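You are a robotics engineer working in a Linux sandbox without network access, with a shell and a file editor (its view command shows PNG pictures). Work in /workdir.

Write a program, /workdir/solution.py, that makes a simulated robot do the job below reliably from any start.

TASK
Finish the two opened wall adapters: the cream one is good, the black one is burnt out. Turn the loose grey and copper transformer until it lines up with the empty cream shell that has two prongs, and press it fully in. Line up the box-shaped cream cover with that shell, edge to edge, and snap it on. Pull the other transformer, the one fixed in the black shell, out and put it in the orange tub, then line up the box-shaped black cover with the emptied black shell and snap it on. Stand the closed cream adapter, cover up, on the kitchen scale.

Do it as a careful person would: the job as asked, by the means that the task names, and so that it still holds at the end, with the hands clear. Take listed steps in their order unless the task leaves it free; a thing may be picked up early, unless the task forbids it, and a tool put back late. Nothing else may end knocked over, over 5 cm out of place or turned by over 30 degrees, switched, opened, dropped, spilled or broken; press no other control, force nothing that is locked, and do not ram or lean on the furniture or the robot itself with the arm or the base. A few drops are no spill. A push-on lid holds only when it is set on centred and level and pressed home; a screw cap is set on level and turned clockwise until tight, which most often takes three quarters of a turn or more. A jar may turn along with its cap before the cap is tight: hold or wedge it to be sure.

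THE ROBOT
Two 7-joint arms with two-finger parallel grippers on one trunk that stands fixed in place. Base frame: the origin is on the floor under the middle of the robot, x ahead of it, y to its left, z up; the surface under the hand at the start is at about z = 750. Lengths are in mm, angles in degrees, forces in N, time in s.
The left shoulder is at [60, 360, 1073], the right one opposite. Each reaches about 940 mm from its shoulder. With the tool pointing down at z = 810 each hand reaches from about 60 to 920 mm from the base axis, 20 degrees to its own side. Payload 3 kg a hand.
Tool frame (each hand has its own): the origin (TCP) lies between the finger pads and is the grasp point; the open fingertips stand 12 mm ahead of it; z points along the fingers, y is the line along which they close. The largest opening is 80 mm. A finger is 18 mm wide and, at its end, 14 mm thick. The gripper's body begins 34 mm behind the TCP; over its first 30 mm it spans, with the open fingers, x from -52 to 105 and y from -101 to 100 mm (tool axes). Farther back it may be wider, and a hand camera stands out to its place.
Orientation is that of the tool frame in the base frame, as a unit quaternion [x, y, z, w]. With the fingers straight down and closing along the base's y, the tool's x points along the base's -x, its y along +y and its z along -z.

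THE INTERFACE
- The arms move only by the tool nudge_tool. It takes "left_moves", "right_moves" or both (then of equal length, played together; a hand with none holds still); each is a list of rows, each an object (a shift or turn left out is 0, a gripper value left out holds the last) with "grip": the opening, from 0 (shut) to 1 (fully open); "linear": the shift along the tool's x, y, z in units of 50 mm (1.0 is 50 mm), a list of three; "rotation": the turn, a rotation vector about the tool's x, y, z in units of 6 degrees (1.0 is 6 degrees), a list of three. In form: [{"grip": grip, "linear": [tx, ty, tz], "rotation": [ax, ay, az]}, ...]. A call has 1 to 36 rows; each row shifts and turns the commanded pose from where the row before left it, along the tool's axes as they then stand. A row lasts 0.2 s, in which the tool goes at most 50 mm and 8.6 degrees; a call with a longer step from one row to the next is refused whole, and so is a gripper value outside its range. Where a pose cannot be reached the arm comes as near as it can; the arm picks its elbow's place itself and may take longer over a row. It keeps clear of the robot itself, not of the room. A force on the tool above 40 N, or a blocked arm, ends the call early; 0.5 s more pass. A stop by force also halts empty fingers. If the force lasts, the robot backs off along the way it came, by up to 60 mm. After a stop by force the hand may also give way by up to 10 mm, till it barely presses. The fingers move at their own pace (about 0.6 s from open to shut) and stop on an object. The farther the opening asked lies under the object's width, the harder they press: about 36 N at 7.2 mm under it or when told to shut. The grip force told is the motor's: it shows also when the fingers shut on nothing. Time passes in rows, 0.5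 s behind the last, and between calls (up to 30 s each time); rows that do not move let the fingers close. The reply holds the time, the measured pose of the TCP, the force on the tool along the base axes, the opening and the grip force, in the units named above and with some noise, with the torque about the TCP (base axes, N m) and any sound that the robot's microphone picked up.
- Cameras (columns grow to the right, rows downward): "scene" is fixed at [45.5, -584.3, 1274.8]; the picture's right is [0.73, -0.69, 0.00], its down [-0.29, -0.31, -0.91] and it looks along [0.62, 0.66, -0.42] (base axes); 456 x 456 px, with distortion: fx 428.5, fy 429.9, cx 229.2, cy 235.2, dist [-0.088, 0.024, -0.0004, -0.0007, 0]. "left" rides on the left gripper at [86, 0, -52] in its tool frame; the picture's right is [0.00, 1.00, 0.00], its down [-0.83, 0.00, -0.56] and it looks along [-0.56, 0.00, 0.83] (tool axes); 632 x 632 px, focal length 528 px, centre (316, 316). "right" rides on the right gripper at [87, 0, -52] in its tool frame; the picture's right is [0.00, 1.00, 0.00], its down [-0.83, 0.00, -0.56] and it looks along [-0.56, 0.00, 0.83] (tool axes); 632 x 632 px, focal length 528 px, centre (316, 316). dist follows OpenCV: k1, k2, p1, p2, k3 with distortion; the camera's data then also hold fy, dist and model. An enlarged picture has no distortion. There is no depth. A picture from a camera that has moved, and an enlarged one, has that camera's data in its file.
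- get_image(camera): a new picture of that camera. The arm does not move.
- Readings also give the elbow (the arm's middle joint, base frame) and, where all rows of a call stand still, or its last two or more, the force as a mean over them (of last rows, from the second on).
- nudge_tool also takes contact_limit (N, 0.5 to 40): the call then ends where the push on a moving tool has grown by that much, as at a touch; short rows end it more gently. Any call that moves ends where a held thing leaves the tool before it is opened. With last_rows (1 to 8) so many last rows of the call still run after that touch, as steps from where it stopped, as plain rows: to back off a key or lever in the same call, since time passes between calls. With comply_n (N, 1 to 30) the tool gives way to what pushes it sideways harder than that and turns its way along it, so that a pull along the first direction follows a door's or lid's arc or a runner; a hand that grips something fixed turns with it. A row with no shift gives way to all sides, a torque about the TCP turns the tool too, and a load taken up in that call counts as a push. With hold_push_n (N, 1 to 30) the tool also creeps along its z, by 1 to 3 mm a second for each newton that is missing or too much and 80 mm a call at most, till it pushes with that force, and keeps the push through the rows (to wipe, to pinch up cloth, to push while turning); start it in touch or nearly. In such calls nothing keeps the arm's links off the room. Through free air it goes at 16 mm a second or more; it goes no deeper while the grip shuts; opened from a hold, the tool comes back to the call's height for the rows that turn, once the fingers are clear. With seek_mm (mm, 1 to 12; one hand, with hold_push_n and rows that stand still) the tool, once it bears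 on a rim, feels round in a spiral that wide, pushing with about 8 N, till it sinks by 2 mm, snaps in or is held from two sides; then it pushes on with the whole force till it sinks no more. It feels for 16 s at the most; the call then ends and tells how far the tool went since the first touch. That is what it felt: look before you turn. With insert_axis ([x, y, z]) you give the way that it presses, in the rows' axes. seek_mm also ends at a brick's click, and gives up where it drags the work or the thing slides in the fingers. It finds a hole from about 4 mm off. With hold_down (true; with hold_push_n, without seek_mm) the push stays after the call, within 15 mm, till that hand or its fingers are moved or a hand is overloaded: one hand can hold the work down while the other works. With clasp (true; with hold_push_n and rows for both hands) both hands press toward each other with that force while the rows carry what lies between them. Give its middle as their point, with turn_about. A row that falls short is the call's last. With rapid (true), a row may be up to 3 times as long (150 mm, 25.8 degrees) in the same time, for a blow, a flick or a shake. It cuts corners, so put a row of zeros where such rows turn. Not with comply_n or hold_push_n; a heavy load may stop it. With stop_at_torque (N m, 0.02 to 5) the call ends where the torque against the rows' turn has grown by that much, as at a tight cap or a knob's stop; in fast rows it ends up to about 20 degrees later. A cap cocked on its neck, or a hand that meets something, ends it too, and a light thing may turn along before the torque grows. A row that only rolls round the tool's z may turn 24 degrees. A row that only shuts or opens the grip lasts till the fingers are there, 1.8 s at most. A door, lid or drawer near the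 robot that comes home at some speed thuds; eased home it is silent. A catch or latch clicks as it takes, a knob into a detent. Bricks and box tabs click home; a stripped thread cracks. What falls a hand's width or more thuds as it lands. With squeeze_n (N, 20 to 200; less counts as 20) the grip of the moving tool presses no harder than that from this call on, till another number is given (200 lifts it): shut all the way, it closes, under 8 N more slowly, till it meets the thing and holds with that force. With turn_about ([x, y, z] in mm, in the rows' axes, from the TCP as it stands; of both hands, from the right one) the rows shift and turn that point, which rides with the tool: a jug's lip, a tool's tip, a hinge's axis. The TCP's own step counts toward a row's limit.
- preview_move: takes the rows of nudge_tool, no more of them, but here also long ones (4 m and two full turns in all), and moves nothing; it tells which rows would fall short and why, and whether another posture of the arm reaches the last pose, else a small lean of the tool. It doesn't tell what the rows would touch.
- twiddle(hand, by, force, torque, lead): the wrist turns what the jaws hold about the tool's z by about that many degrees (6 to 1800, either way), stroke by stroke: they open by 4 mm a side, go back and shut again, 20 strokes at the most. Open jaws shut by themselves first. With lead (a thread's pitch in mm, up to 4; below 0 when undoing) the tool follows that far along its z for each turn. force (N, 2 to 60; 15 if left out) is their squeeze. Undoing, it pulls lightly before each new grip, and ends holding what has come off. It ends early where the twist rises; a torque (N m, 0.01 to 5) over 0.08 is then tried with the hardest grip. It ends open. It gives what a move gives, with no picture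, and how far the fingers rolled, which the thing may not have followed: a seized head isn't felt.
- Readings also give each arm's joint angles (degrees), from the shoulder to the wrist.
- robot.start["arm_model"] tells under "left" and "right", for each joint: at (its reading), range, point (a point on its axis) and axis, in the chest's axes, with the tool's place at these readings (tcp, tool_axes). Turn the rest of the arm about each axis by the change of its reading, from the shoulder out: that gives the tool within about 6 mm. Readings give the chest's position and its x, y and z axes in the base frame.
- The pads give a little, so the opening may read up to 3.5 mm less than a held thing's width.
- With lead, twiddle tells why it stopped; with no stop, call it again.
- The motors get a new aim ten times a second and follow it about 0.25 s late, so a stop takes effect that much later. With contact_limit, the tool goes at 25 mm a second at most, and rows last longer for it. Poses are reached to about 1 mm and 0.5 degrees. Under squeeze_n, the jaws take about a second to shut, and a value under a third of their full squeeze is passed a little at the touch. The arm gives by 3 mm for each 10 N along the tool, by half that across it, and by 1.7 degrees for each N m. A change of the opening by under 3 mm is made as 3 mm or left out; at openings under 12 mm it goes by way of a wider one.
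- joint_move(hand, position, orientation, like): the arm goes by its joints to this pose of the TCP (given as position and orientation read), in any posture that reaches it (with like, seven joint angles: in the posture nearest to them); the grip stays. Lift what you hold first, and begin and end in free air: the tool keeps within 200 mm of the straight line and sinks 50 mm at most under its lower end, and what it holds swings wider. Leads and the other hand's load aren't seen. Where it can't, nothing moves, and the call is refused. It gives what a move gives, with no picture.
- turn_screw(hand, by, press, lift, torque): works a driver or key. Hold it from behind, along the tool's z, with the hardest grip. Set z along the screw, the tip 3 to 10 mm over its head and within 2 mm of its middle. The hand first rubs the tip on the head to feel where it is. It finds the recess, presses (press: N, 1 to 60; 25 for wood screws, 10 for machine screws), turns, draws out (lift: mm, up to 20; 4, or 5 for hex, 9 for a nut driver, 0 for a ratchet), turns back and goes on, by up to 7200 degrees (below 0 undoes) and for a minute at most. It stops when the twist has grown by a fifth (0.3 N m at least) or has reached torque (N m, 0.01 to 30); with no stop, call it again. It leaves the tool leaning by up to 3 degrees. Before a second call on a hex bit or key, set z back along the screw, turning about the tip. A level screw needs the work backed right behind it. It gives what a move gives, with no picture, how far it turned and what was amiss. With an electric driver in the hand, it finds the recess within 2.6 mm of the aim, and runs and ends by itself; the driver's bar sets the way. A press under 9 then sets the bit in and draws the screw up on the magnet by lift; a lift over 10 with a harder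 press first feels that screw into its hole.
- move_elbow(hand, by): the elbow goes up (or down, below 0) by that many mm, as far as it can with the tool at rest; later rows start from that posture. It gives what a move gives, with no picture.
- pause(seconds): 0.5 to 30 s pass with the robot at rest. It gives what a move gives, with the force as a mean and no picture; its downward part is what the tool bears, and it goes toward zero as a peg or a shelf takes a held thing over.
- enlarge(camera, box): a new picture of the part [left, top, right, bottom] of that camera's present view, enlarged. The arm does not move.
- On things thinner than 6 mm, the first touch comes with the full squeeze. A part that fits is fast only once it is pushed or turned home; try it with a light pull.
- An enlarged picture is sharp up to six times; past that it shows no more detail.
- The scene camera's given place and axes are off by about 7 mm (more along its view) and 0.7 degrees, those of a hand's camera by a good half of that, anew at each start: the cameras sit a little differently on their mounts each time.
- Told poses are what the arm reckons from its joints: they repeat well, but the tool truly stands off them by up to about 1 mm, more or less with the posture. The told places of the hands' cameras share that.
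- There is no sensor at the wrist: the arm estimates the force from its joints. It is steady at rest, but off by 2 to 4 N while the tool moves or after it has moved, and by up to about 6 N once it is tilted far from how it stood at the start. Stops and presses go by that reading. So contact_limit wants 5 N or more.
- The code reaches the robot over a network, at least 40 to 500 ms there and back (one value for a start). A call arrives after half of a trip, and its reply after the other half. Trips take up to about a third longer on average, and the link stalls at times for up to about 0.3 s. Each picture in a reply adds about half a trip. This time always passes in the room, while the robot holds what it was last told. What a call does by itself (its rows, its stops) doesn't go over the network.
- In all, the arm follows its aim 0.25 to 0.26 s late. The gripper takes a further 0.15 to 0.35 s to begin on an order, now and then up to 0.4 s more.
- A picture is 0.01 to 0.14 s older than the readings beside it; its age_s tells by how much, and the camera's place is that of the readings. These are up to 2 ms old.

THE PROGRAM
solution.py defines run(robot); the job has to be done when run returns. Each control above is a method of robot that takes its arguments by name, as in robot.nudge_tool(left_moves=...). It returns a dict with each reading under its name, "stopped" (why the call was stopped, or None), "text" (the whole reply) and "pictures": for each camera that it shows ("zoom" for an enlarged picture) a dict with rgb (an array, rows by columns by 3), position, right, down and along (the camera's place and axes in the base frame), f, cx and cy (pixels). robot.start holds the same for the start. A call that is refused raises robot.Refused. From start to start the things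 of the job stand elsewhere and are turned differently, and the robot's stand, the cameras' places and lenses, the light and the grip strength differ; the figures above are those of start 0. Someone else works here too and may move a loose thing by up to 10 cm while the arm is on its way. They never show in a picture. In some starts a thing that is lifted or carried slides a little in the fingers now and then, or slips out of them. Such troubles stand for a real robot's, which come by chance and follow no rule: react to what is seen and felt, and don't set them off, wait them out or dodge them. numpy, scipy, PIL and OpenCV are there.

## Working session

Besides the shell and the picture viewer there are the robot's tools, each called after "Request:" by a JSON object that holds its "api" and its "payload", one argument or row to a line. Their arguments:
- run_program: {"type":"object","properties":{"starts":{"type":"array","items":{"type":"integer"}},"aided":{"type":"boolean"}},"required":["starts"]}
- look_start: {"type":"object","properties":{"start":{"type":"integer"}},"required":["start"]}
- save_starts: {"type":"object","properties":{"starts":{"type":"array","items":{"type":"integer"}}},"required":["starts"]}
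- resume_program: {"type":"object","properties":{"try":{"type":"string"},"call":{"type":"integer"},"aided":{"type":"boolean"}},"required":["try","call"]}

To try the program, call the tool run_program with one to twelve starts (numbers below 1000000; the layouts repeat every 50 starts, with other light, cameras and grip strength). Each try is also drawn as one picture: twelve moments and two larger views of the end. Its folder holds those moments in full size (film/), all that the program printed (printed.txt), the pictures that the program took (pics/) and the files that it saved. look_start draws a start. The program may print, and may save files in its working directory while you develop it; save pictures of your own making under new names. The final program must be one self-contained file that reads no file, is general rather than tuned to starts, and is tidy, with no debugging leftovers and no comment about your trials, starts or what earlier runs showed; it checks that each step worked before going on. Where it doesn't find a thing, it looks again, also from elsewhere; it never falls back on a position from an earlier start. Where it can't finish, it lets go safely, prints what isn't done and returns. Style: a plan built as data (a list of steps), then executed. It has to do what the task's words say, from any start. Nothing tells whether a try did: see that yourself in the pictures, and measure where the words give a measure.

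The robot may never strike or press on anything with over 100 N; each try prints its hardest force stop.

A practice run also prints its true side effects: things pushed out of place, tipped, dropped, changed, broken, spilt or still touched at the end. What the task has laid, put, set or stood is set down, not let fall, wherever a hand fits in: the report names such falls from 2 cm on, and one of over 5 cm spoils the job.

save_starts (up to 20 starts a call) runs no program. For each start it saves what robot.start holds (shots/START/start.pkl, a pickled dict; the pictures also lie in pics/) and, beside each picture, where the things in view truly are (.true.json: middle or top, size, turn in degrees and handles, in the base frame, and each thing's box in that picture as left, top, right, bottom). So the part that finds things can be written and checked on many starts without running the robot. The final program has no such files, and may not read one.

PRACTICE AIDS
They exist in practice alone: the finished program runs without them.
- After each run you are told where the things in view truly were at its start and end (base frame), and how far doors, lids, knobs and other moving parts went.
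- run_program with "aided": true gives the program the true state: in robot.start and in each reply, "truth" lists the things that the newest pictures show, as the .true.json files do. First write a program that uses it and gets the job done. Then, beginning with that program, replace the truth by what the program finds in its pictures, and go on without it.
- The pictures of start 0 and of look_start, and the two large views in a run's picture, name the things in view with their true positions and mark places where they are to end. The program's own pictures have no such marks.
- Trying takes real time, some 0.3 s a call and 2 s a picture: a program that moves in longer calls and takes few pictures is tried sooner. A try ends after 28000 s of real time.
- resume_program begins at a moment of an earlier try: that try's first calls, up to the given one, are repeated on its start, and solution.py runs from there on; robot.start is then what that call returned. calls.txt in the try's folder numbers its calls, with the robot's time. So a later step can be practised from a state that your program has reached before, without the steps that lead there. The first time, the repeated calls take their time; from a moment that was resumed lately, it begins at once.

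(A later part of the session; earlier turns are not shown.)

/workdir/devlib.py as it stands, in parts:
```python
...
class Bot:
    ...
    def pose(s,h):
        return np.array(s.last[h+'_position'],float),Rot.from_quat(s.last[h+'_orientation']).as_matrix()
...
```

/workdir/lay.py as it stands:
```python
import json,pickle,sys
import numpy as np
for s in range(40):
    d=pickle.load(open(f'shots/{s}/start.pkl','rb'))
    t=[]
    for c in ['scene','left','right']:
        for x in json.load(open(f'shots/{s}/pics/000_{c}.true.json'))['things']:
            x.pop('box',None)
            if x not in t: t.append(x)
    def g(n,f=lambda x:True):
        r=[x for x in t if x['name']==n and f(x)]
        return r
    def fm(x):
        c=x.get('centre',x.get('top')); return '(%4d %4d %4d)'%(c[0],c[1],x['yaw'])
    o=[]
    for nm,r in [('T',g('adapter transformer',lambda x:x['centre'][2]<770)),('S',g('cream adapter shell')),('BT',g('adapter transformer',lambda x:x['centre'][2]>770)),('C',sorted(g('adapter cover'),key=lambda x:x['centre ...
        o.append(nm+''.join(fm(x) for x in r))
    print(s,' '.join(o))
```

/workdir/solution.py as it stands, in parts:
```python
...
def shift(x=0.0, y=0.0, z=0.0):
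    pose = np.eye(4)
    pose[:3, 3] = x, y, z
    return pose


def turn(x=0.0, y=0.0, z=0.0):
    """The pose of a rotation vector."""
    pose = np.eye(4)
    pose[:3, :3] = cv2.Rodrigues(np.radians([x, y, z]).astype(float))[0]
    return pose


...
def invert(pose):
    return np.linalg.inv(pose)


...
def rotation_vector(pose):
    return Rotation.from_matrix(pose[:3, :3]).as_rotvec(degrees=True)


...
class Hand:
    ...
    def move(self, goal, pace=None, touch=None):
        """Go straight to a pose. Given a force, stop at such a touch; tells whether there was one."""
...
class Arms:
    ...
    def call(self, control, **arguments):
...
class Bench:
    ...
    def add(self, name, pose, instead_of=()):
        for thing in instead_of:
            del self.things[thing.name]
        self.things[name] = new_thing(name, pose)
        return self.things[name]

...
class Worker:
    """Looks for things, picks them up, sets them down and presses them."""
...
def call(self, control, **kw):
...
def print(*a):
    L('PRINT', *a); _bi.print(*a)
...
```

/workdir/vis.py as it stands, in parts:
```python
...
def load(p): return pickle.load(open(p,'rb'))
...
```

View /workdir/my/m.png

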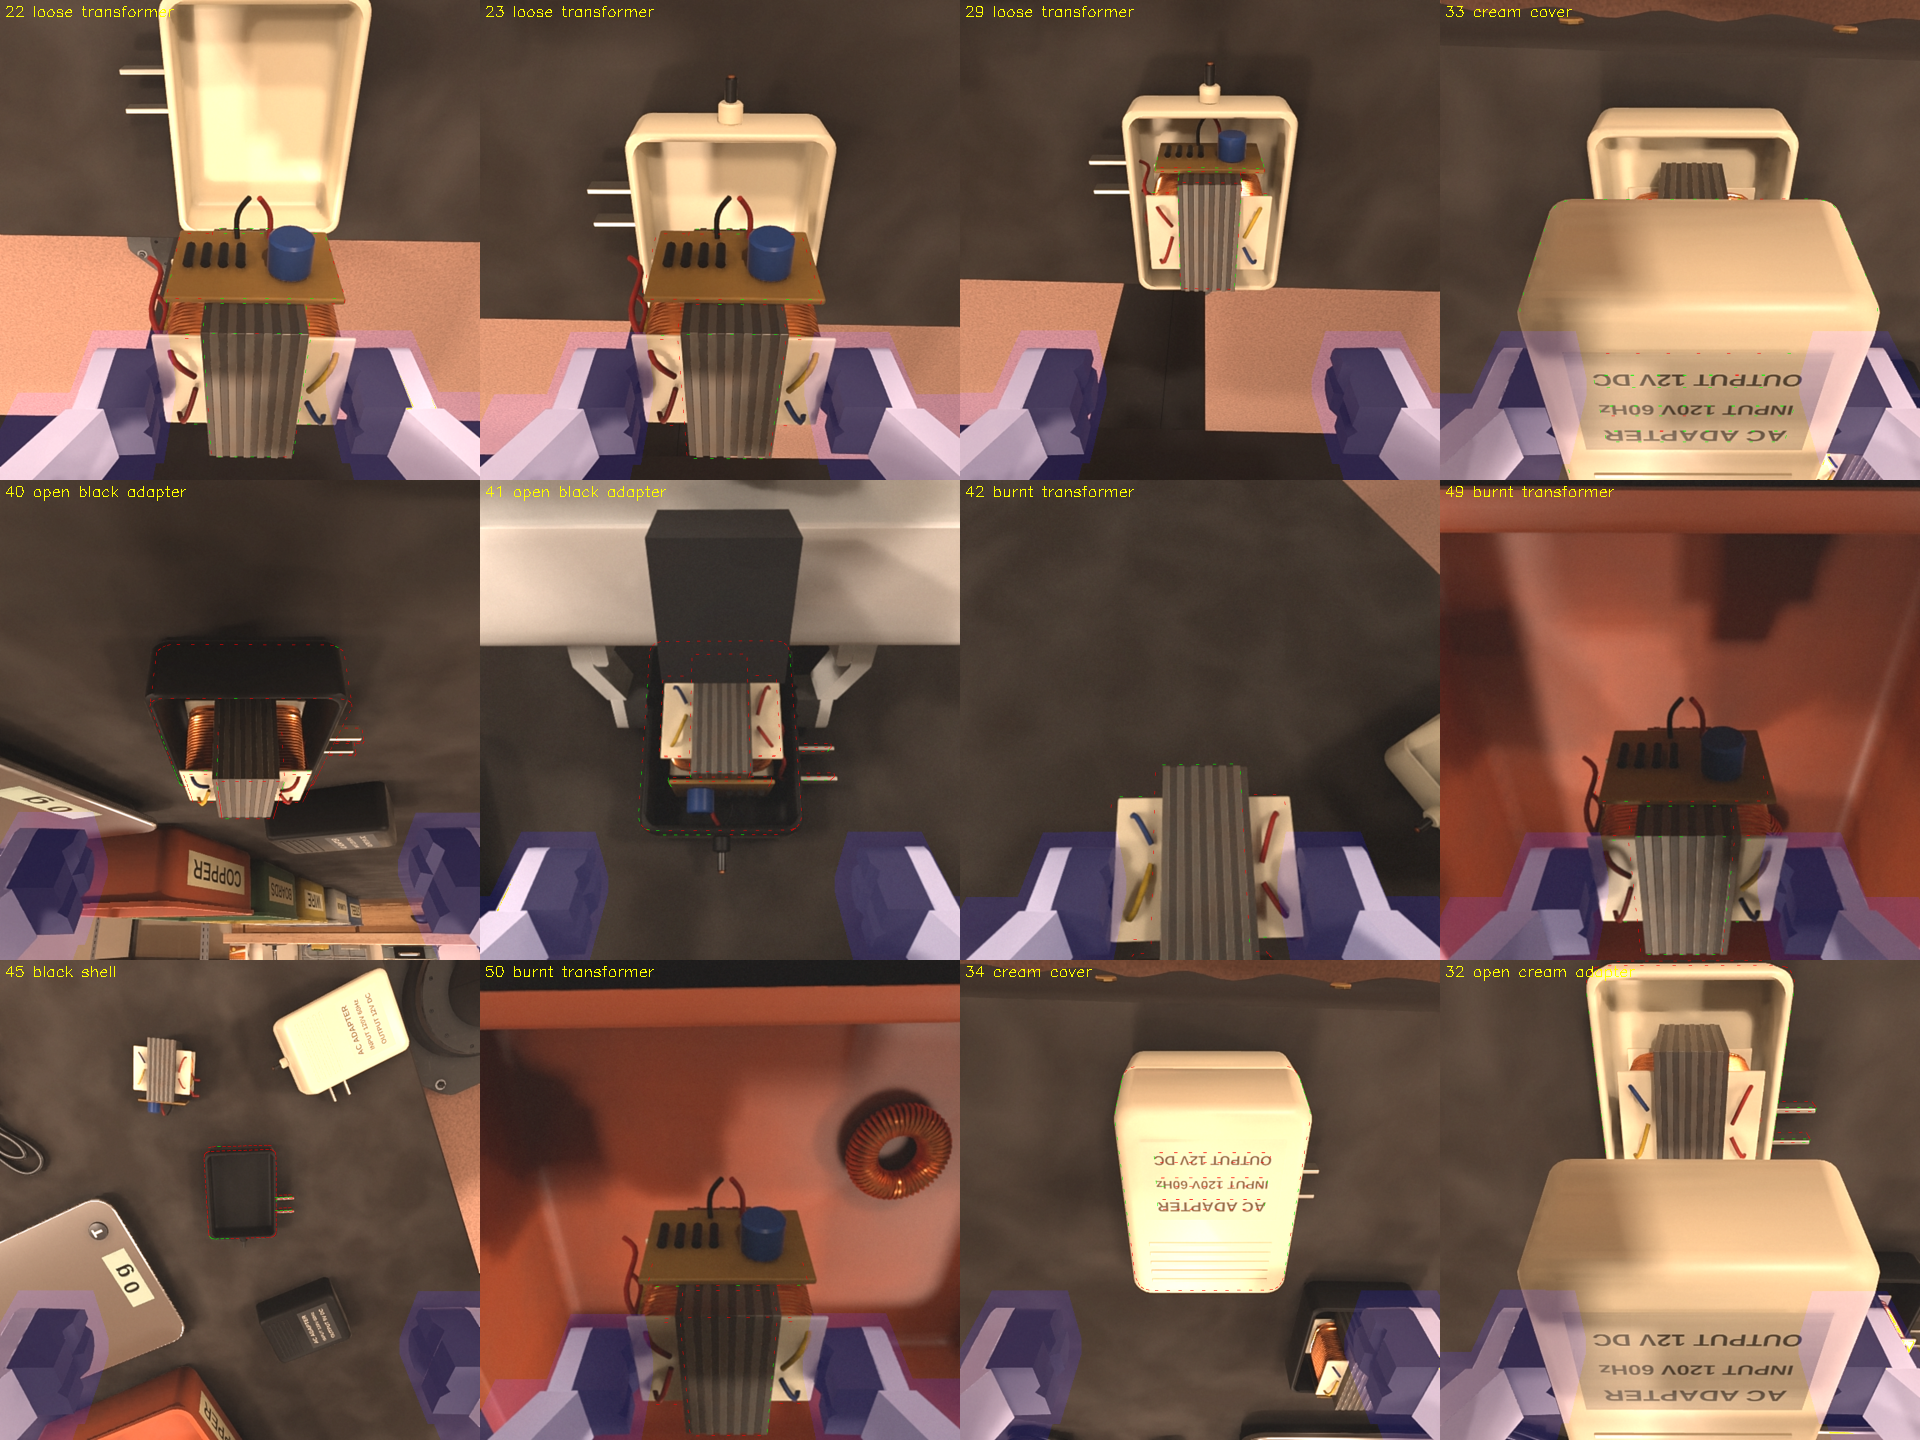

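```bash
cd /workdir && ls runs && grep -v '^\[[0-9]*\]     ' runs/016_start0/log.txt | cut -c1-220 | head -120; python lay.py | head -45
```

```text
003_start0
004_start0
005_start0
006_start0
007_start0
008_start1
008_start13
008_start20
008_start3
008_start5
008_start9
009_start20
009_start3
009_start5
010_start1
010_start101
010_start51
011_start51
012_start51
013_start12
013_start16
013_start26
013_start33
013_start39
013_start6
014_start16
015_start10
015_start21
015_start22
015_start38
016_start0
[0] STEP find the things t 0 cpu 0
[3]   look right v001
[5]   look right v002
[7]   look right v003
[9]   look right v004
[12]   look left v005
[14]   look left v006
[16]   look left v007
[18]   look left v008
[18]   IDENT {'tub': '(834.3 263.0 750.0 y92.2 l0.0)', 'scale': '(825.1 51.4 750.0 y-90.2 l0.0)', 'open black adapter': '(594.2 21.9 750.0 y-89.8 l0.0)', 'loose transformer': '(555.4 -193.0 750.0 y115.8 l0.0)', 'cream co
[18]   IDENT {'black cover': '(602.2 171.4 750.0 y-90.1 l0.0)'} 5.1s
[18] STEP check the left camera t 20.1 cpu 29
[20]   look left v009
[20]   REC v009 black cover True (602.1 168.7 750.0 y-90.0 l0.0) moved 2.8 0.1 ERR(1.3 2.1 0.0 y-0.0) tilt0 0.78/1.0 0.68/1.0 0.0s
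[22]   look left v010
[24]   look left v011
[26]   look left v012
[28]   look left v013
[30]   look left v014
[30]   CAL 5 [-1.  -0.   1.2] [ 0.33 -0.15  0.12] (599.1 170.3 750.0 y-90.2 l0.0) misfit 0.32
[30] STEP check the right camera t 64.5 cpu 29
[33]   look right v015
[33]   REC v015 cream cover True (615.0 -369.8 750.0 y-89.9 l0.0) moved 2.4 0.0 ERR(-0.2 -5.0 0.0 y0.1) tilt0 0.96/1.0 0.69/1.0 0.0s
[35]   look right v016
[37]   look right v017
[39]   look right v018
[41]   look right v019
[43]   look right v020
[43]   CAL 5 [-3.3  5.1  1.6] [ 0.01  0.13 -0.13] (620.1 -370.4 750.0 y-89.8 l0.0) misfit 0.37
[43] STEP press the loose transformer into the cream shell t 86.5 cpu 30
[46]   look right v021
[46]   REC v021 loose transformer True (560.9 -196.0 750.0 y115.6 l0.0) moved 6.2 0.2 ERR(-1.0 0.5 0.0 y0.6) tilt0 0.88/0.9 0.74/0.9 0.0s
[53]   look right v022
[53]   LOAD v022 loose transformer change [-0.4  0.4  0.3] [-0.1 -0.  -0.1] ERR(0.4 0.9 -0.5 y-0.0) tilt1 0.80/0.9
[53]   REC v022 cream shell True (477.0 -69.3 750.0 y-88.6 l0.0) moved 5.9 0.2 ERR(0.2 0.4 0.0 y0.4) tilt0 0.90/0.8 0.75/0.9 0.0s
[55]   look right v023
[55]   LOAD v023 loose transformer change [ 0.6  0.7 -0.1] [ 0.4  0.  -0.3] ERR(0.6 1.1 0.0 y0.1) tilt1 0.85/0.9
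[58] PRINT Trouble (press the loose transformer into the cream shell): the loose transformer did not come to rest at the right height.
[61]   look right v024
[61]   LOAD v024 loose transformer change [-1.   0.8  0.6] [ 0.9 -0.  -0. ] ERR(-0.9 1.6 0.5 y-0.2) tilt1 0.76/0.9
[67]   look right v025
[67]   REC v025 loose transformer True (520.2 -188.6 750.0 y150.7 l0.0) moved 1.4 0.7 ERR(-0.5 1.0 0.0 y-0.3) tilt0 0.89/0.9 0.78/0.9 0.0s
[70]   look right v026
[70]   REC v026 loose transformer True (520.5 -188.7 750.0 y150.7 l0.0) moved 0.3 0.0 ERR(-0.8 0.9 0.0 y-0.3) tilt0 0.90/0.9 0.75/0.9 0.0s
[77]   look right v027
[77]   LOAD v027 loose transformer change [ 0.4  0.4 -0.2] [-0.1 -0.  -0.1] ERR(0.4 1.0 -0.5 y0.2) tilt1 0.83/0.9
[77]   REC v027 cream shell True (477.4 -69.5 750.0 y-88.7 l0.0) moved 0.5 0.1 ERR(0.4 0.8 0.0 y0.3) tilt0 0.85/0.8 0.73/0.9 0.71/0.8 0.74/0.9 0.42/0.8 0.43/0.8 0.57/0.4 0.50/0.4 0.3s
[79]   look right v028
[79]   LOAD v028 loose transformer change [-0.   0.1 -0. ] [ 0.2  0.  -0.3] ERR(0.6 0.6 0.0 y-0.0) tilt1 0.84/0.9
[85]   look right v029
[85]   REC v029 loose transformer True (475.7 -69.6 753.0 y-88.4 l0.0) moved 0.6 0.4 ERR(0.4 -0.4 -1.0 y0.6) tilt0 0.69/0.8 0.55/0.8 0.28/0.9 0.32/0.8 0.14/0.9 0.25/0.9 0.17/0.8 0.24/0.8 0.4s
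[98]   look right v030
[98]   REC v030 open cream adapter True (475.7 -69.8 750.0 y-88.2 l0.0) moved 1.8 0.5 ERR(0.6 -1.1 0.0 y-0.2) tilt0 0.88/0.9 0.75/0.9 0.1s
[98] STEP snap the cream cover on t 156.2 cpu 31
[101]   look right v031
[101]   REC v031 cream cover True (620.2 -370.8 750.0 y-89.8 l0.0) moved 0.5 0.0 ERR(0.8 0.2 0.0 y0.2) tilt0 0.95/1.0 0.74/1.0 0.1s
[108]   look right v032
[108]   LOAD v032 cream cover change [ 0.2 -0.4 -0.2] [-0.4 -0.   0.2] ERR(0.8 0.1 -0.2 y0.6) tilt1 0.86/0.8
[108]   REC v032 open cream adapter True (476.4 -69.9 750.0 y-88.1 l0.0) moved 0.7 0.1 ERR(0.6 -0.4 0.0 y-0.1) tilt0 0.79/0.8 0.63/0.7 0.48/0.5 0.52/0.5 0.53/0.8 0.64/0.7 0.3s
[110]   look right v033
[110]   LOAD v033 cream cover change [ 0.2 -0.2 -0.1] [-0.1  0.  -0.1] ERR(1.2 0.1 -0.6 y1.0) tilt1 0.82/0.8 0.82/0.8 0.36/0.7 0.53/0.8 0.58/0.8 0.39/0.8 0.53/0.8 0.69/0.8 0.26/0.7 0.54/0.8 0.54/0.9 0.53/0.9
[116]   look right v034
[116]   REC v034 cream cover True (477.5 -69.4 772.0 y-88.3 l0.0) moved 1.2 0.2 ERR(0.4 0.5 -1.0 y0.7) tilt0 0.87/1.0 0.71/1.0 0.51/0.6 0.50/0.6 0.19/0.7 0.19/0.7 0.11/1.0 0.08/0.9 0.4s
[129]   look right v035
[129]   REC v035 cream adapter True (476.8 -69.5 750.0 y-88.2 l0.0) moved 0.6 0.1 ERR(0.2 0.0 0.0 y-0.2) tilt0 0.95/0.9 0.69/0.9 0.1s
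[129] STEP pull the transformer out of the black shell t 196.1 cpu 33
[132]   look left v036
[132]   REC v036 open black adapter True (598.6 19.3 750.0 y-90.1 l0.0) moved 5.1 0.4 ERR(0.7 -1.9 0.0 y-0.1) tilt0 0.78/0.9 0.66/0.9 0.1s
[135]   look left v037
[135]   REC v037 open black adapter True (599.2 20.0 750.0 y-90.1 l0.0) moved 0.9 0.0 ERR(0.0 -1.3 0.0 y-0.1) tilt0 0.88/0.9 0.75/0.9 0.1s
[142]   look left v038
[142]   LOAD v038 open black adapter change [-1.4  1.1  0.3] [-0.   0.  -0.8] ERR(-0.9 -0.1 0.9 y-0.7) tilt1 0.77/0.8
[148]   look left v039
[148]   REC v039 open black adapter True (598.8 20.0 750.0 y-24.1 l0.0) moved 0.7 0.9 ERR(-1.2 0.7 0.0 y-0.1) tilt0 0.80/0.9 0.66/0.9 0.1s
[152]   look right v040
[152]   REC v040 open black adapter True (599.4 18.0 750.0 y-23.1 l0.0) moved 2.0 1.1 ERR(0.1 -0.9 0.0 y0.9) tilt0 0.67/0.9 0.64/0.9 0.64/0.9 0.65/0.9 0.22/0.1 0.17/0.1 0.24/1.0 0.24/0.9 0.4s
[159]   look left v041
[159]   REC v041 open black adapter True (599.0 19.2 750.0 y-23.6 l0.0) moved 1.3 0.5 ERR(-1.8 -0.5 0.0 y-0.6) tilt0 0.75/0.9 0.64/0.9 0.73/0.9 0.62/0.9 0.29/0.8 0.28/0.8 0.28/0.9 0.32/0.9 0.4s
[173] PRINT Trouble (pull the transformer out of the black shell): the left hand did not get where it was sent (out of reach).
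[175]   look left v042
[175]   LOAD v042 burnt transformer change [-1.4  5.7  3.2] [ 9.1  0.  -0.2] ERR(-1.0 4.9 4.1 y-0.4) tilt2 0.56/0.7 0.56/0.7 0.52/0.8 0.57/0.6 0.35/0.8 0.46/0.9 0.20/0.6 0.26/0.8 0.39/0.9 0.44/0.7 0.25/0.8 0.36/0.9
[177]   look left v043
[177]   LOAD v043 burnt transformer change [-0.6 -1.2 -2. ] [-1.1 -0.   0.4] ERR(-1.3 1.3 2.3 y-0.3) tilt8 0.89/0.6
[183]   look left v044
[183]   REC v044 burnt transformer True (610.2 -103.2 750.0 y-30.3 l0.0) moved 3.2 0.3 ERR(-0.5 0.0 0.0 y-0.3) tilt0 0.90/0.9 0.80/0.9 0.0s
[187]   look right v045
[187]   REC v045 black shell True (597.6 21.3 749.9 y-22.2 l0.2) moved 3.4 0.8 ERR(-2.6 0.4 -0.1 y0.8) tilt0 0.57/0.9 0.49/0.9 0.0s
[187] STEP put that transformer in the orange tub t 282.7 cpu 35
[191]   look left v046
[191]   REC v046 tub True (828.9 260.1 750.0 y91.9 l0.0) moved 6.1 0.2 ERR(-0.1 -1.1 0.0 y179.9) tilt0 0.88/1.0 0.84/1.0 0.0s
[194]   look left v047
[194]   REC v047 burnt transformer True (642.7 -142.1 750.0 y-33.1 l0.0) moved 50.7 2.8 ERR(-1.1 0.8 0.0 y-0.1) tilt0 -0.07/0.9 -0.08/0.9 0.85/0.9 0.69/0.9 0.40/0.8 0.42/0.7 0.32/0.3 0.33/0.3 0.82/0.9 0.4s
[197]   look left v048
[197]   REC v048 burnt transformer True (642.7 -142.0 750.0 y-33.2 l0.0) moved 0.1 0.1 ERR(-1.1 0.9 0.0 y-0.2) tilt0 0.89/0.9 0.76/0.9 0.0s
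[205]   look left v049
[205]   LOAD v049 burnt transformer change [ 0.6 -8.1 -4.2] [-3.   0.   0.4] ERR(-0.2 -6.4 -3.7 y0.5) tilt0 0.73/0.6
[209]   look left v050
[209]   LOAD v050 burnt transformer change [-0.4  8.3  4.4] [ 2.2 -0.  -0.5] ERR(-0.5 2.5 -0.6 y0.3) tilt3 0.72/0.8 0.72/0.8 0.51/0.6 0.58/0.8 0.46/0.6 0.42/0.7 0.58/0.8 0.37/0.7 0.54/0.6 0.36/0.8 0.56/0.7 0.21/0.6
[211]   look left v051
[211]   LOAD v051 burnt transformer change [-0.1 -0.1  0.1] [-0.   0.   0.1] ERR(-0.6 1.0 -0.3 y0.2) tilt1 0.69/0.7 0.69/0.7 0.48/0.6 0.31/0.7 0.49/0.6 0.37/0.7 0.52/0.6 0.63/0.7 0.44/0.6 0.42/0.7 0.39/0.7 0.35/0.6
[217]   look left v052
[217]   REC v052 burnt transformer False (806.9 259.3 755.0 y1.9 l0.0) moved 0.0 0.0 ERR(-1.3 1.3 1.0 y-0.1) tilt0 0.00/0.0 0.00/0.0 0.0s
[220]   look left v053
[220]   REC v053 burnt transformer False (806.9 259.3 755.0 y1.9 l0.0) moved 0.0 0.0 ERR(-1.3 1.3 1.0 y-0.1) tilt0 0.00/0.0 0.00/0.0 0.06/0.8 0.05/0.8 0.08/0.9 0.08/0.9 0.07/0.8 0.06/0.8 0.09/0.9 0.7s
[222]   look left v054
[222]   REC v054 burnt transformer False (806.9 259.3 755.0 y1.9 l0.0) moved 0.0 0.0 ERR(-1.3 1.3 1.0 y-0.1) tilt0 0.00/0.0 0.00/0.0 0.20/1.0 0.23/1.0 0.26/0.7 0.30/0.7 0.38/0.5 0.40/0.5 0.36/0.6 1.3s
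[225]   look right v055
[225]   REC v055 burnt transformer False (806.9 259.3 755.0 y1.9 l0.0) moved 0.0 0.0 ERR(-1.3 1.3 1.0 y-0.1) tilt0 0.00/0.0 0.00/0.0 0.27/0.7 0.27/0.7 0.28/0.8 0.36/0.8 0.27/0.8 0.28/0.8 0.36/0.8 0.7s
[227]   look right v056
[227]   REC v056 burnt transformer False (806.9 259.3 755.0 y1.9 l0.0) moved 0.0 0.0 ERR(-1.3 1.3 1.0 y-0.1) tilt0 0.00/0.0 0.00/0.0 0.38/0.8 0.28/0.8 0.39/0.8 0.31/0.8 0.17/0.9 0.12/0.8 0.39/0.8 0.7s
[229]   look right v057
[229]   REC v057 burnt transformer False (806.9 259.3 755.0 y1.9 l0.0) moved 0.0 0.0 ERR(-1.3 1.3 1.0 y-0.1) tilt0 0.00/0.0 0.00/0.0 0.28/0.9 0.22/0.9 0.07/0.9 0.12/0.9 0.27/0.9 0.25/0.9 0.28/0.9 0.8s
[231]   look right v058
[231]   REC v058 burnt transformer False (806.9 259.3 755.0 y1.9 l0.0) moved 0.0 0.0 ERR(-1.3 1.3 1.0 y-0.1) tilt0 0.00/0.0 0.00/0.0 0.17/0.9 0.21/0.9 0.41/0.9 0.34/0.9 0.31/0.9 0.26/0.9 0.41/0.9 0.8s
[234]   look left v059
[234]   REC v059 burnt transformer False (806.9 259.3 755.0 y1.9 l0.0) moved 0.0 0.0 ERR(-1.3 1.3 1.0 y-0.1) tilt0 0.00/0.0 0.00/0.0 0.34/0.7 0.33/0.7 0.21/0.9 0.27/0.8 0.15/0.6 0.22/0.5 0.44/0.6 0.7s
[236]   look left v060
[236]   REC v060 burnt transformer False (806.9 259.3 755.0 y1.9 l0.0) moved 0.0 0.0 ERR(-1.3 1.3 1.0 y-0.1) tilt0 0.00/0.0 0.00/0.0 0.21/0.8 0.34/0.8 0.03/0.8 0.06/0.7 0.11/0.9 0.14/0.8 0.32/0.8 0.7s
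[238]   look left v061
[238]   REC v061 burnt transformer False (806.9 259.3 755.0 y1.9 l0.0) moved 0.0 0.0 ERR(-1.3 1.3 1.0 y-0.1) tilt0 0.00/0.0 0.00/0.0 0.26/0.8 0.24/0.8 0.33/1.0 0.32/0.9 0.25/0.8 0.24/0.8 0.31/1.0 0.7s
0 T( 555 -201  115) S( 477  -69  -89) BT( 608   23  -90) C( 620 -370  -90)( 600  170  -90) tub( 830  260  -88) sc( 838   50  -90)
1 T( 461 -262    6) S( 660 -116   17) BT( 608   73  -90) C( 620 -320  -90)( 600  220  -90) tub( 830  310  -88) sc( 838  100  -90)
2 T( 494   26   61) S( 723 -378 -178) BT( 608   23  -90) C( 620 -370  -90)( 600  170  -90) tub( 830  260  -88) sc( 838   50  -90)
3 T( 438 -120 -154) S( 692 -280    3) BT( 558   73  -90) C( 570 -320  -90)( 550  220  -90) tub( 780  310  -88) sc( 788  100  -90)
4 T( 567 -129 -101) S( 429 -200  -97) BT( 558   73  -90) C( 570 -320  -90)( 550  220  -90) tub( 728  298  -94) sc( 788  100  -90)
5 T( 737 -241 -165) S( 524 -165   55) BT( 608  123  -90) C( 620 -270  -90)( 600  270  -90) tub( 830  360  -88) sc( 838  150  -90)
6 T( 791 -183  112) S( 482 -150   18) BT( 608  123  -90) C( 620 -270  -90)( 600  270  -90) tub( 831  333   90) sc( 838  150  -90)
7 T( 666 -282  -22) S( 441  -75   89) BT( 558   73  -90) C( 570 -320  -90)( 550  220  -90) tub( 780  310  -88) sc( 788  100  -90)
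8 T( 467  -93   66) S( 639 -335  180) BT( 458   23  -90) C( 470 -370  -90)( 450  170  -90) tub( 680  260  -88) sc( 688   50  -90)
9 T( 445  -20  157) S( 750 -390 -100) BT( 608   23  -90) C( 620 -370  -90)( 600  170  -90) tub( 830  260  -88) sc( 838   50  -90)
10 T( 570  -69 -112) S( 380  -40  -55) BT( 508   73  -90) C( 520 -320  -90)( 500  220  -90) tub( 730  310  -88) sc( 738  100  -90)
11 T( 468  -84 -136) S( 631 -226  -55) BT( 608   23  -90) C( 620 -370  -90)( 600  170  -90) tub( 830  260  -88) sc( 838   50  -90)
12 T( 578 -234  -31) S( 537 -491  172) BT( 558   23  -90) C( 570 -370  -90)( 550  170  -90) tub( 780  260  -88) sc( 788   50  -90)
13 T( 470 -178   90) S( 712 -256   38) BT( 558  123  -90) C( 570 -270  -90)( 550  270  -90) tub( 780  360  -88) sc( 788  150  -90)
14 T( 451    6 -154) S( 567  -21  174) BT( 558  123  -90) C( 570 -270  -90)( 550  270  -90) tub( 780  360  -88) sc( 788  150  -90)
15 T( 642 -276 -119) S( 480 -350  174) BT( 608   23  -90) C( 620 -370  -90)( 600  170  -90) tub( 830  260  -88) sc( 838   50  -90)
16 T( 253 -213  -80) S( 312  -77   11) BT( 408   73  -90) C( 420 -320  -90)( 400  220  -90) tub( 630  310  -88) sc( 638  100  -90)
17 T( 667  -64   -4) S( 478 -113   50) BT( 608   23  -90) C( 620 -370  -90)( 600  170  -90) tub( 830  260  -88) sc( 838   50  -90)
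18 T( 592  -17  -98) S( 531 -373  148) BT( 608  123  -90) C( 620 -270  -90)( 600  270  -90) tub( 830  360  -88) sc( 838  150  -90)
19 T( 429   65  -74) S( 696 -342  -40) BT( 558   73  -90) C( 570 -320  -90)( 550  220  -90) tub( 780  310  -88) sc( 788  100  -90)
20 T( 480 -311   56) S( 720 -268 -159) BT( 608   73  -90) C( 620 -320  -90)( 600  220  -90) tub( 830  310  -88) sc( 838  100  -90)
21 T( 580  -91   40) S( 451 -233   18) BT( 558   73  -90) C( 570 -320  -90)( 550  220  -90) tub( 780  310  -88) sc( 788  100  -90)
22 T( 556 -231   71) S( 421 -163  139) BT( 558   73  -90) C( 570 -320  -90)( 550  220  -90) tub( 780  310  -88) sc( 788  100  -90)
23 T( 628 -238  -47) S( 485 -307  143) BT( 608   73  -90) C( 620 -320  -90)( 600  220  -90) tub( 830  310  -88) sc( 838  100  -90)
24 T( 681  -50   86) S( 513 -129   82) BT( 608   73  -90) C( 620 -320  -90)( 600  220  -90) tub( 830  310  -88) sc( 838  100  -90)
25 T( 726 -228   38) S( 469 -187  120) BT( 608  123  -90) C( 620 -270  -90)( 600  270  -90) tub( 830  360  -88) sc( 838  150  -90)
26 T( 360  -49    3) S( 466 -210   22) BT( 408   73  -90) C( 420 -320  -90)( 400  220  -90) tub( 854  410 -179) sc( 638  100  -90)
27 T( 507 -228  145) S( 516  -59  168) BT( 608  123  -90) C( 620 -270  -90)( 600  270  -90) tub( 830  360  -88) sc( 838  150  -90)
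28 T( 675  -53   14) S( 595 -377 -169) BT( 608  123  -90) C( 620 -270  -90)( 600  270  -90) tub( 830  360  -88) sc( 838  150  -90)
29 T( 583  -23  115) S( 437 -100 -144) BT( 558  123  -90) C( 570 -270  -90)( 550  270  -90) tub( 780  360  -88) sc( 788  150  -90)
30 T( 453  -54 -115) S( 577 -184 -174) BT( 608   73  -90) C( 620 -320  -90)( 600  220  -90) tub( 830  310  -88) sc( 838  100  -90)
31 T( 546  -77 -124) S( 473 -269  138) BT( 608   73  -90) C( 620 -320  -90)( 600  220  -90) tub( 830  310  -88) sc( 838  100  -90)
32 T( 628 -147   -3) S( 695 -397    6) BT( 558   23  -90) C( 570 -370  -90)( 550  170  -90) tub( 740  241  -97) sc( 788   50  -90)
33 T( 479  -17   60) S( 499 -361  151) BT( 608   23  -90) C( 620 -370  -90)( 600  170  -90) tub( 614  322 -177) sc( 838   50  -90)
34 T( 589 -215   44) S( 411  -90  -33) BT( 458  123  -90) C( 470 -270  -90)( 450  270  -90) tub( 680  360  -88) sc( 688  150  -90)
35 T( 551  -96  -99) S( 500 -254   85) BT( 608   73  -90) C( 620 -320  -90)( 600  220  -90) tub( 830  310  -88) sc( 838  100  -90)
36 T( 591 -222 -130) S( 689 -263  -94) BT( 558   73  -90) C( 570 -320  -90)( 550  220  -90) tub( 780  310  -88) sc( 788  100  -90)
37 T( 561  -75 -157) S( 457 -218  -89) BT( 608   73  -90) C( 620 -320  -90)( 600  220  -90) tub( 830  310  -88) sc( 838  100  -90)
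38 T( 427  -37   96) S( 547  -54    8) BT( 558   73  -90) C( 570 -320  -90)( 550  220  -90) tub( 780  310  -88) sc( 788  100  -90)
39 T( 492 -149 -168) S( 371 -223   13) BT( 458  123  -90) C( 470 -270  -90)( 450  270  -90) tub( 612  338   93) sc( 688  150  -90)
```

```bash
cd /workdir && sed -n '74,100p' runs/016_start0/calls.txt | cut -c1-150; grep -n '^\[\(5[3-8]\|7[6-9]\|8[0-9]\|9[0-9]\)\]' runs/016_start0/log.txt | cut -c1-230; cat devlib.py | head -60
```

```text
74 129.5 s nudge_tool
75 130.5 s nudge_tool
76 134.4 s nudge_tool
77 134.5 s get_image
78 135.9 s nudge_tool
79 136.0 s get_image
80 136.9 s nudge_tool
81 138.7 s nudge_tool
82 140.4 s nudge_tool
83 141.6 s nudge_tool
84 143.0 s nudge_tool
85 143.1 s get_image
86 144.3 s nudge_tool
87 145.7 s nudge_tool
88 146.4 s nudge_tool
89 148.2 s nudge_tool
90 148.9 s nudge_tool
91 149.7 s nudge_tool
92 150.5 s nudge_tool
93 151.3 s nudge_tool
94 152.0 s nudge_tool
95 153.1 s nudge_tool
96 154.5 s nudge_tool
97 156.2 s nudge_tool
98 156.3 s get_image
99 161.2 s nudge_tool
100 162.4 s nudge_tool
64:[53]   look right v022
65:[53]   LOAD v022 loose transformer change [-0.4  0.4  0.3] [-0.1 -0.  -0.1] ERR(0.4 0.9 -0.5 y-0.0) tilt1 0.80/0.9
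66:[53]   REC v022 cream shell True (477.0 -69.3 750.0 y-88.6 l0.0) moved 5.9 0.2 ERR(0.2 0.4 0.0 y0.4) tilt0 0.90/0.8 0.75/0.9 0.0s
67:[54]     r 3  (475.6 -69.2 830.1 y-178.4 l0.1) F [0.5, 1.0, -3.0] w 43.6 j7 -131.9 
68:[55]   look right v023
69:[55]   LOAD v023 loose transformer change [ 0.6  0.7 -0.1] [ 0.4  0.  -0.3] ERR(0.6 1.1 0.0 y0.1) tilt1 0.85/0.9
70:[56]     r 1  (475.6 -69.4 830.2 y-178.4 l0.1) F [0.8, 0.9, -2.8] w 43.6 j7 -131.9 
71:[57]     r 2 8 (475.2 -68.2 803.8 y-177.8 l0.6) F [1.0, 0.2, -1.4] w 43.6 j7 -130.6 ["stopped in row 2 (right hand): the force on the tool changed by as much as was asked; the commanded pose now lies on the row's line, as far a
72:[58]     r 3  (476.0 -68.6 843.9 y-177.8 l0.7) F [0.3, 0.3, -3.7] w 43.6 j7 -134.6 
73:[58] PRINT Trouble (press the loose transformer into the cream shell): the loose transformer did not come to rest at the right height.
94:[76]     r 17  (446.3 -70.3 852.6 y-178.7 l0.3) F [0.3, 0.3, -1.6] w 43.6 j7 -132.2 
95:[77]   look right v027
96:[77]   LOAD v027 loose transformer change [ 0.4  0.4 -0.2] [-0.1 -0.  -0.1] ERR(0.4 1.0 -0.5 y0.2) tilt1 0.83/0.9
97:[77]   REC v027 cream shell True (477.4 -69.5 750.0 y-88.7 l0.0) moved 0.5 0.1 ERR(0.4 0.8 0.0 y0.3) tilt0 0.85/0.8 0.73/0.9 0.71/0.8 0.74/0.9 0.42/0.8 0.43/0.8 0.57/0.4 0.50/0.4 0.3s
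98:[78]     r 2  (476.8 -69.5 829.1 y-178.7 l0.3) F [-0.1, 0.3, -1.9] w 43.6 j7 -130.3 
99:[79]   look right v028
100:[79]   LOAD v028 loose transformer change [-0.   0.1 -0. ] [ 0.2  0.  -0.3] ERR(0.6 0.6 0.0 y-0.0) tilt1 0.84/0.9
101:[80]     r 1  (476.2 -68.9 829.6 y-178.3 l0.3) F [-0.3, 0.3, -1.7] w 43.6 j7 -130.7 
102:[81]     r 2 8 (476.6 -69.8 799.1 y-178.3 l0.4) F [0.2, 0.8, -1.1] w 43.6 j7 -127.5 
103:[82]     r 9 6 (476.9 -69.6 793.4 y-178.4 l0.5) F [0.3, 0.0, 0.3] w 43.6 j7 -127.2 ["stopped in row 6 (right hand): the force on the tool changed by as much as was asked; the commanded pose now lies on the row's line, as far a
104:[83]     r 1  (476.3 -68.7 793.6 y-178.4 l0.5) F [0.4, -0.3, 1.7] w 57.8 j7 -127.1 
105:[84]     r 4  (476.7 -69.5 857.8 y-178.4 l0.5) F [0.0, 0.1, 0.6] w 57.8 j7 -133.9 
106:[85]   look right v029
107:[85]   REC v029 loose transformer True (475.7 -69.6 753.0 y-88.4 l0.0) moved 0.6 0.4 ERR(0.4 -0.4 -1.0 y0.6) tilt0 0.69/0.8 0.55/0.8 0.28/0.9 0.32/0.8 0.14/0.9 0.25/0.9 0.17/0.8 0.24/0.8 0.4s
108:[86]     r 1  (475.4 -69.5 829.3 y-178.3 l0.3) F [0.6, 0.0, 1.5] w 57.8 j7 -129.8 
109:[87]     r 1  (475.4 -69.6 828.6 y-178.4 l0.3) F [-0.1, 0.3, 0.5] w 0.0 j7 -129.8 
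110:[88]     r 1  (475.4 -69.8 811.7 y-178.4 l0.0) F [-0.6, 0.0, 0.5] w 0.0 j7 -128.0 
111:[89]     r 9 6 (476.2 -69.6 804.3 y-178.4 l0.1) F [-0.7, -1.2, 1.0] w 0.0 j7 -127.2 ["stopped in row 6 (right hand): the force on the tool changed by as much as was asked; the commanded pose now lies on the row's line, as far 
112:[90]     r 1  (476.3 -69.5 804.1 y-178.4 l0.1) F [-1.6, -2.1, 6.1] w 0.0 j7 -127.1 
113:[91]     r 1  (476.5 -69.5 804.0 y-178.4 l0.3) F [-1.6, -2.1, 12.7] w 0.0 j7 -127.1 
114:[92]     r 1  (476.5 -69.5 803.9 y-178.4 l0.3) F [-3.7, -3.2, 18.2] w 0.0 j7 -127.0 
115:[93]     r 1  (476.6 -69.4 803.8 y-178.4 l0.2) F [-4.3, -3.8, 20.8] w 0.0 j7 -127.0 
116:[94]     r 1  (476.5 -69.3 804.0 y-178.4 l0.1) F [-5.6, -4.9, 25.7] w 0.0 j7 -127.1 ['heard: snap']
117:[95]     r 2  (475.5 -70.3 858.6 y-178.4 l0.2) F [1.1, 1.3, 0.5] w 0.0 j7 -133.0 
118:[96]     r 1  (475.4 -70.1 858.7 y-178.4 l0.2) F [0.9, 1.3, 0.9] w 79.6 j7 -133.1 
119:[97]     r 6  (457.7 -61.5 1042.2 y154.8 l30.0) F [-1.2, -1.5, 0.6] w 79.6 j7 -92.4 
120:[98]   look right v030
121:[98]   REC v030 open cream adapter True (475.7 -69.8 750.0 y-88.2 l0.0) moved 1.8 0.5 ERR(0.6 -1.1 0.0 y-0.2) tilt0 0.88/0.9 0.75/0.9 0.1s
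122:[98] STEP snap the cream cover on t 156.2 cpu 31
123:[99]     r 21  (620.5 -369.0 835.7 y0.3 l0.2) F [-0.6, 2.0, 1.3] w 79.6 j7 6.6 
import numpy as np, cv2, pickle
from scipy.spatial.transform import Rotation as Rot
DOWN=np.diag([-1.,1.,-1.])
def rz(d): return Rot.from_euler('z',d,degrees=True).as_matrix()
def ry(d): return Rot.from_euler('y',d,degrees=True).as_matrix()
def rx(d): return Rot.from_euler('x',d,degrees=True).as_matrix()
def G(yaw,tilt=0): return rz(yaw)@ry(tilt)@DOWN   # tilt>0: camera side goes up
CAM_P=np.array([86.5,0,-52.]); CAM_A=np.array([-.56,0,.828]); CAM_A/=np.linalg.norm(CAM_A)
SIDE={'left':-1,'right':1}
def az(h,p): return np.degrees(np.arctan2(p[1]+360*SIDE[h],p[0]-60))
def extra(r):
    return [l[:150] for l in r['text'].split('\n') if not l.startswith(('left_','right_','time','chest')) and 'joints allow' not in l and 'so far' not in l] or ''
class Bot:
    def __init__(s,robot):
        s.r=robot; s.last=robot.start; s.n=0
        s.cmd={h:s.pose(h) for h in SIDE}
    def pose(s,h):
        return np.array(s.last[h+'_position'],float),Rot.from_quat(s.last[h+'_orientation']).as_matrix()
    def angles(s,h):
        p,R=s.pose(h)
        yaw=np.degrees(np.arctan2(-R[0,1],R[1,1])); M=rz(-yaw)@R@DOWN
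        tilt=np.degrees(np.arctan2(M[0,2],M[0,0]))
        guess=az(h,p)-SIDE[h]*s.last[h+'_joint angles'][6]
        return yaw+360*np.round((guess-yaw)/360),tilt
    def path(s,h,p,yaw=None,tilt=None,step=40,rstep=7.5,grip=None,n=None):
        p0,R0=s.cmd[h]; y0,t0=s.angles(h); p=np.array(p,float)
        yaw=y0 if yaw is None else yaw; tilt=t0 if tilt is None else tilt
        n=n or max(1,int(np.ceil(max(np.linalg.norm(p-p0)/step,np.hypot(yaw-y0,tilt-t0)/rstep))))
        rows=[]; R=R0
        for i in range(1,n+1):
            R1=G(y0+(yaw-y0)*i/n,t0+(tilt-t0)*i/n)
            row={'linear':(R.T@(p-p0)/n/50).tolist(),'rotation':(Rot.from_matrix(R.T@R1).as_rotvec(degrees=True)/6).tolist()}
            if grip is not None: row['grip']=grip
            rows.append(row); R=R1
        return rows,G(yaw,tilt)
    def call(s,name,**kw):
        s.last=getattr(s.r,name)(**kw); s.n+=1
        return s.last
    def move(s,h,p,yaw=None,tilt=None,step=40,rstep=7.5,grip=None,verbose=True,**kw):
        rows,R=s.path(h,p,yaw,tilt,step,rstep,grip)
        for i in range(0,len(rows),36):
            r=s.call('nudge_tool',**{h+'_moves':rows[i:i+36]},**kw)
            if r['stopped']: break
        p1,R1=s.pose(h)
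        s.cmd[h]=(p1,R1) if r['stopped'] or 'out of reach' in r['text'] else (np.array(p,float),R)
        if verbose: print(s.n,'mv',h[0],np.round(p),'e',np.round(p1-p,1),round(Rot.from_matrix(R1@R.T).magnitude()*57.3,1),'F',r[h+'_wrist_force'],'w',r[h+'_gripper_width'],'elb',round(r[h+'_elbow'][2]),extra(r))
        return r
    def grip(s,h,g,**kw):
        r=s.call('nudge_tool',**{h+'_moves':[{'grip':g}]},**kw)
        print(s.n,'grip',h,g,r[h+'_gripper_width'],r[h+'_gripper_force'],'F',r[h+'_wrist_force'],extra(r))
        return r
    def view(s,h,target,dist,yaw,tilt,**kw):
        p=np.array(target,float)-G(yaw,tilt)@(CAM_P+CAM_A*dist)
        return s.move(h,p,yaw,tilt,**kw)
    def pic(s,h,name=None):
        r=s.r.get_image(camera=h); s.n+=1
        if name: pickle.dump(dict(pic=r['pictures'][h],truth=r.get('truth'),pose=s.pose(h) if h!='scene' else None,last={k:v for k,v in s.last.items() if k!='pictures'}),open(name+'.pkl','wb'))
        return r
def T(r,near=None):
    o=[]
```

```bash
cd /workdir && cat > probe_head.py <<'EOF'

import pickle
def resumed(robot, run, n):
    """Worker restored to view n of a run."""
    import glob
    d = pickle.load(open(glob.glob(f'/workdir/runs/{run}*/v{n:03d}.pkl')[0], 'rb'))
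    s0 = pickle.load(open('/workdir/shots/0/start.pkl', 'rb'))
    class R:
        start = s0; Refused = robot.Refused
        def __getattr__(s, k): return getattr(robot, k)
    w = Worker(R())
    w.arms.call('pause', seconds=0.5)
    hand = getattr(w.arms, d['hand']); hand.mount = d['mount']
    for k, p in d['things'].items(): w.bench.add(k, p)
    if d['load']:
        hand.load = w.bench.things[d['load']]; hand.hold = invert(hand.load.pose) @ d['tool']
    return w, hand
def tr(robot, hand):
    t = robot.get_image(camera=hand.name)['truth']
    return [(x['name'][-6:], x['centre'], x['yaw'], x['tilt']) for x in t if 'adapter' in x['name'] and np.hypot(*np.subtract(x['centre'][:2], hand.pose[:2, 3])) < 60]
EOF
cat src/[a-g]_*.py probe_head.py > solution.py; cat >> solution.py <<'EOF'
def run(robot):
    w, hand = resumed(robot, '016', 28)
    T, S = hand.load, w.bench.things['cream shell']
    for dx, dy, a in [(1.5,0,0),(3,0,0),(4.5,0,0),(6,0,0),(0,0,0),(-1,0,0),(-2,0,0),(2,1.5,0),(2,3,0),(2,5,0),(2,-3,0),(2,-6,0),(2,-2,4),(2,-2,-4)]:
        tool = S.pose @ shift(dx, dy, 3) @ turn(z=a) @ hand.hold
        hand.move(shift(z=24) @ tool)
        t = hand.move(shift(z=-6) @ tool, pace=2, touch=5)
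        e = invert(S.pose) @ T.pose
        print((dx, dy, a), t, e[:3, 3].round(1), rotation_vector(e).round(1), hand.force, w.arms.sounds)
        hand.move(shift(z=30) @ hand.pose)
        print('     ', tr(robot, hand))
EOF
```

```text
(no output)
```

Request:
{"api": "resume_program", "payload": {
  "try": "016_start0",
  "call": 79,
  "aided": true
}}

```text
start 0: the program crashed; ended at 143 s after 5 calls; force stops 0; side effects: adapter core is still touched; picture: runs/017_start0/film.png
truly, at the start (base frame, mm): adapter transformer middle [555.0, -201.0, 769.0], turned 115.0 degrees; cream adapter shell top [477.0, -69.0, 753.0], turned -89.0 degrees; wall adapter middle [483.0, -61.0, 761.0], turned -89.0 degrees; adapter transformer middle [608.0, 23.0, 772.0], turned -90.0 degrees; copper tub middle [830.0, 260.0, 782.0], turned -88.0 degrees; wall adapter middle [607.0, 28.0, 761.0], turned -90.0 degrees; kitchen scale pan top [838.0, 50.0, 768.0], turned -90.0 degrees; adapter cover middle [620.0, -370.0, 765.0], turned -90.0 degrees; adapter cover middle [600.0, 170.0, 765.0], turned -90.0 degrees; bundled power cord middle [768.0, -153.0, 763.0], turned -90.0 degrees; gold cable connector middle [873.0, -372.0, 756.0], turned -167.0 degrees; kitchen scale tare button middle [734.0, -5.0, 769.0], slid to -0.0 (shut 0.0, open 2.0); antenna cable end middle [910.0, -355.0, 761.0]
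truly, at the end (base frame, mm): adapter transformer middle [484.0, -68.0, 804.0], turned -89.0 degrees; cream adapter shell top [478.0, -68.0, 753.0], turned -89.0 degrees; wall adapter middle [484.0, -60.0, 761.0], turned -89.0 degrees; adapter transformer middle [608.0, 23.0, 772.0], turned -90.0 degrees; copper tub middle [830.0, 260.0, 782.0], turned -88.0 degrees; wall adapter middle [607.0, 28.0, 761.0], turned -90.0 degrees; kitchen scale pan top [838.0, 50.0, 768.0], turned -90.0 degrees; kitchen scale tare button middle [734.0, -5.0, 769.0], slid to -0.0 (shut 0.0, open 2.0); adapter cover middle [600.0, 170.0, 765.0], turned -90.0 degrees; bundled power cord middle [768.0, -153.0, 763.0], turned -90.0 degrees; adapter cover middle [620.0, -370.0, 765.0], turned -90.0 degrees; kitchen scale middle [820.0, 50.0, 759.0], turned -90.0 degrees; power lead middle [864.0, -101.0, 767.0]; cord strain relief middle [919.0, -97.0, 818.0], turned -81.0 degrees
truly, parts that move: kitchen scale tare button slides from 0 (shut) to 2 (open) mm: -0 at the start, -0 to -0 on the way, -0 at the end
(1.5, 0, 0) True [1.3 0.1 3.5] [-0.1  0.  -0. ] [ 1.   0.6 -0.5] 
Traceback (most recent call last):
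  File "solution.py", line 1348, in run
    print('     ', tr(robot, hand))
                   ~~^^^^^^^^^^^^^
  File "solution.py", line 1337, in tr
    return [(x['name'][-6:], x['centre'], x['yaw'], x['tilt']) for x in t if 'adapter' in x['name'] and np.hypot(*np.subtract(x['centre'][:2], hand.pose[:2, 3])) < 60]
                                                                                                                              ~^^^^^^^^^^
KeyError: 'centre'
```

```bash
cd /workdir && sed -i "s/for x in t if 'adapter' in x\['name'\] and/for x in t if 'adapter' in x['name'] and 'centre' in x and/" probe_head.py solution.py
```

```text
(no output)
```

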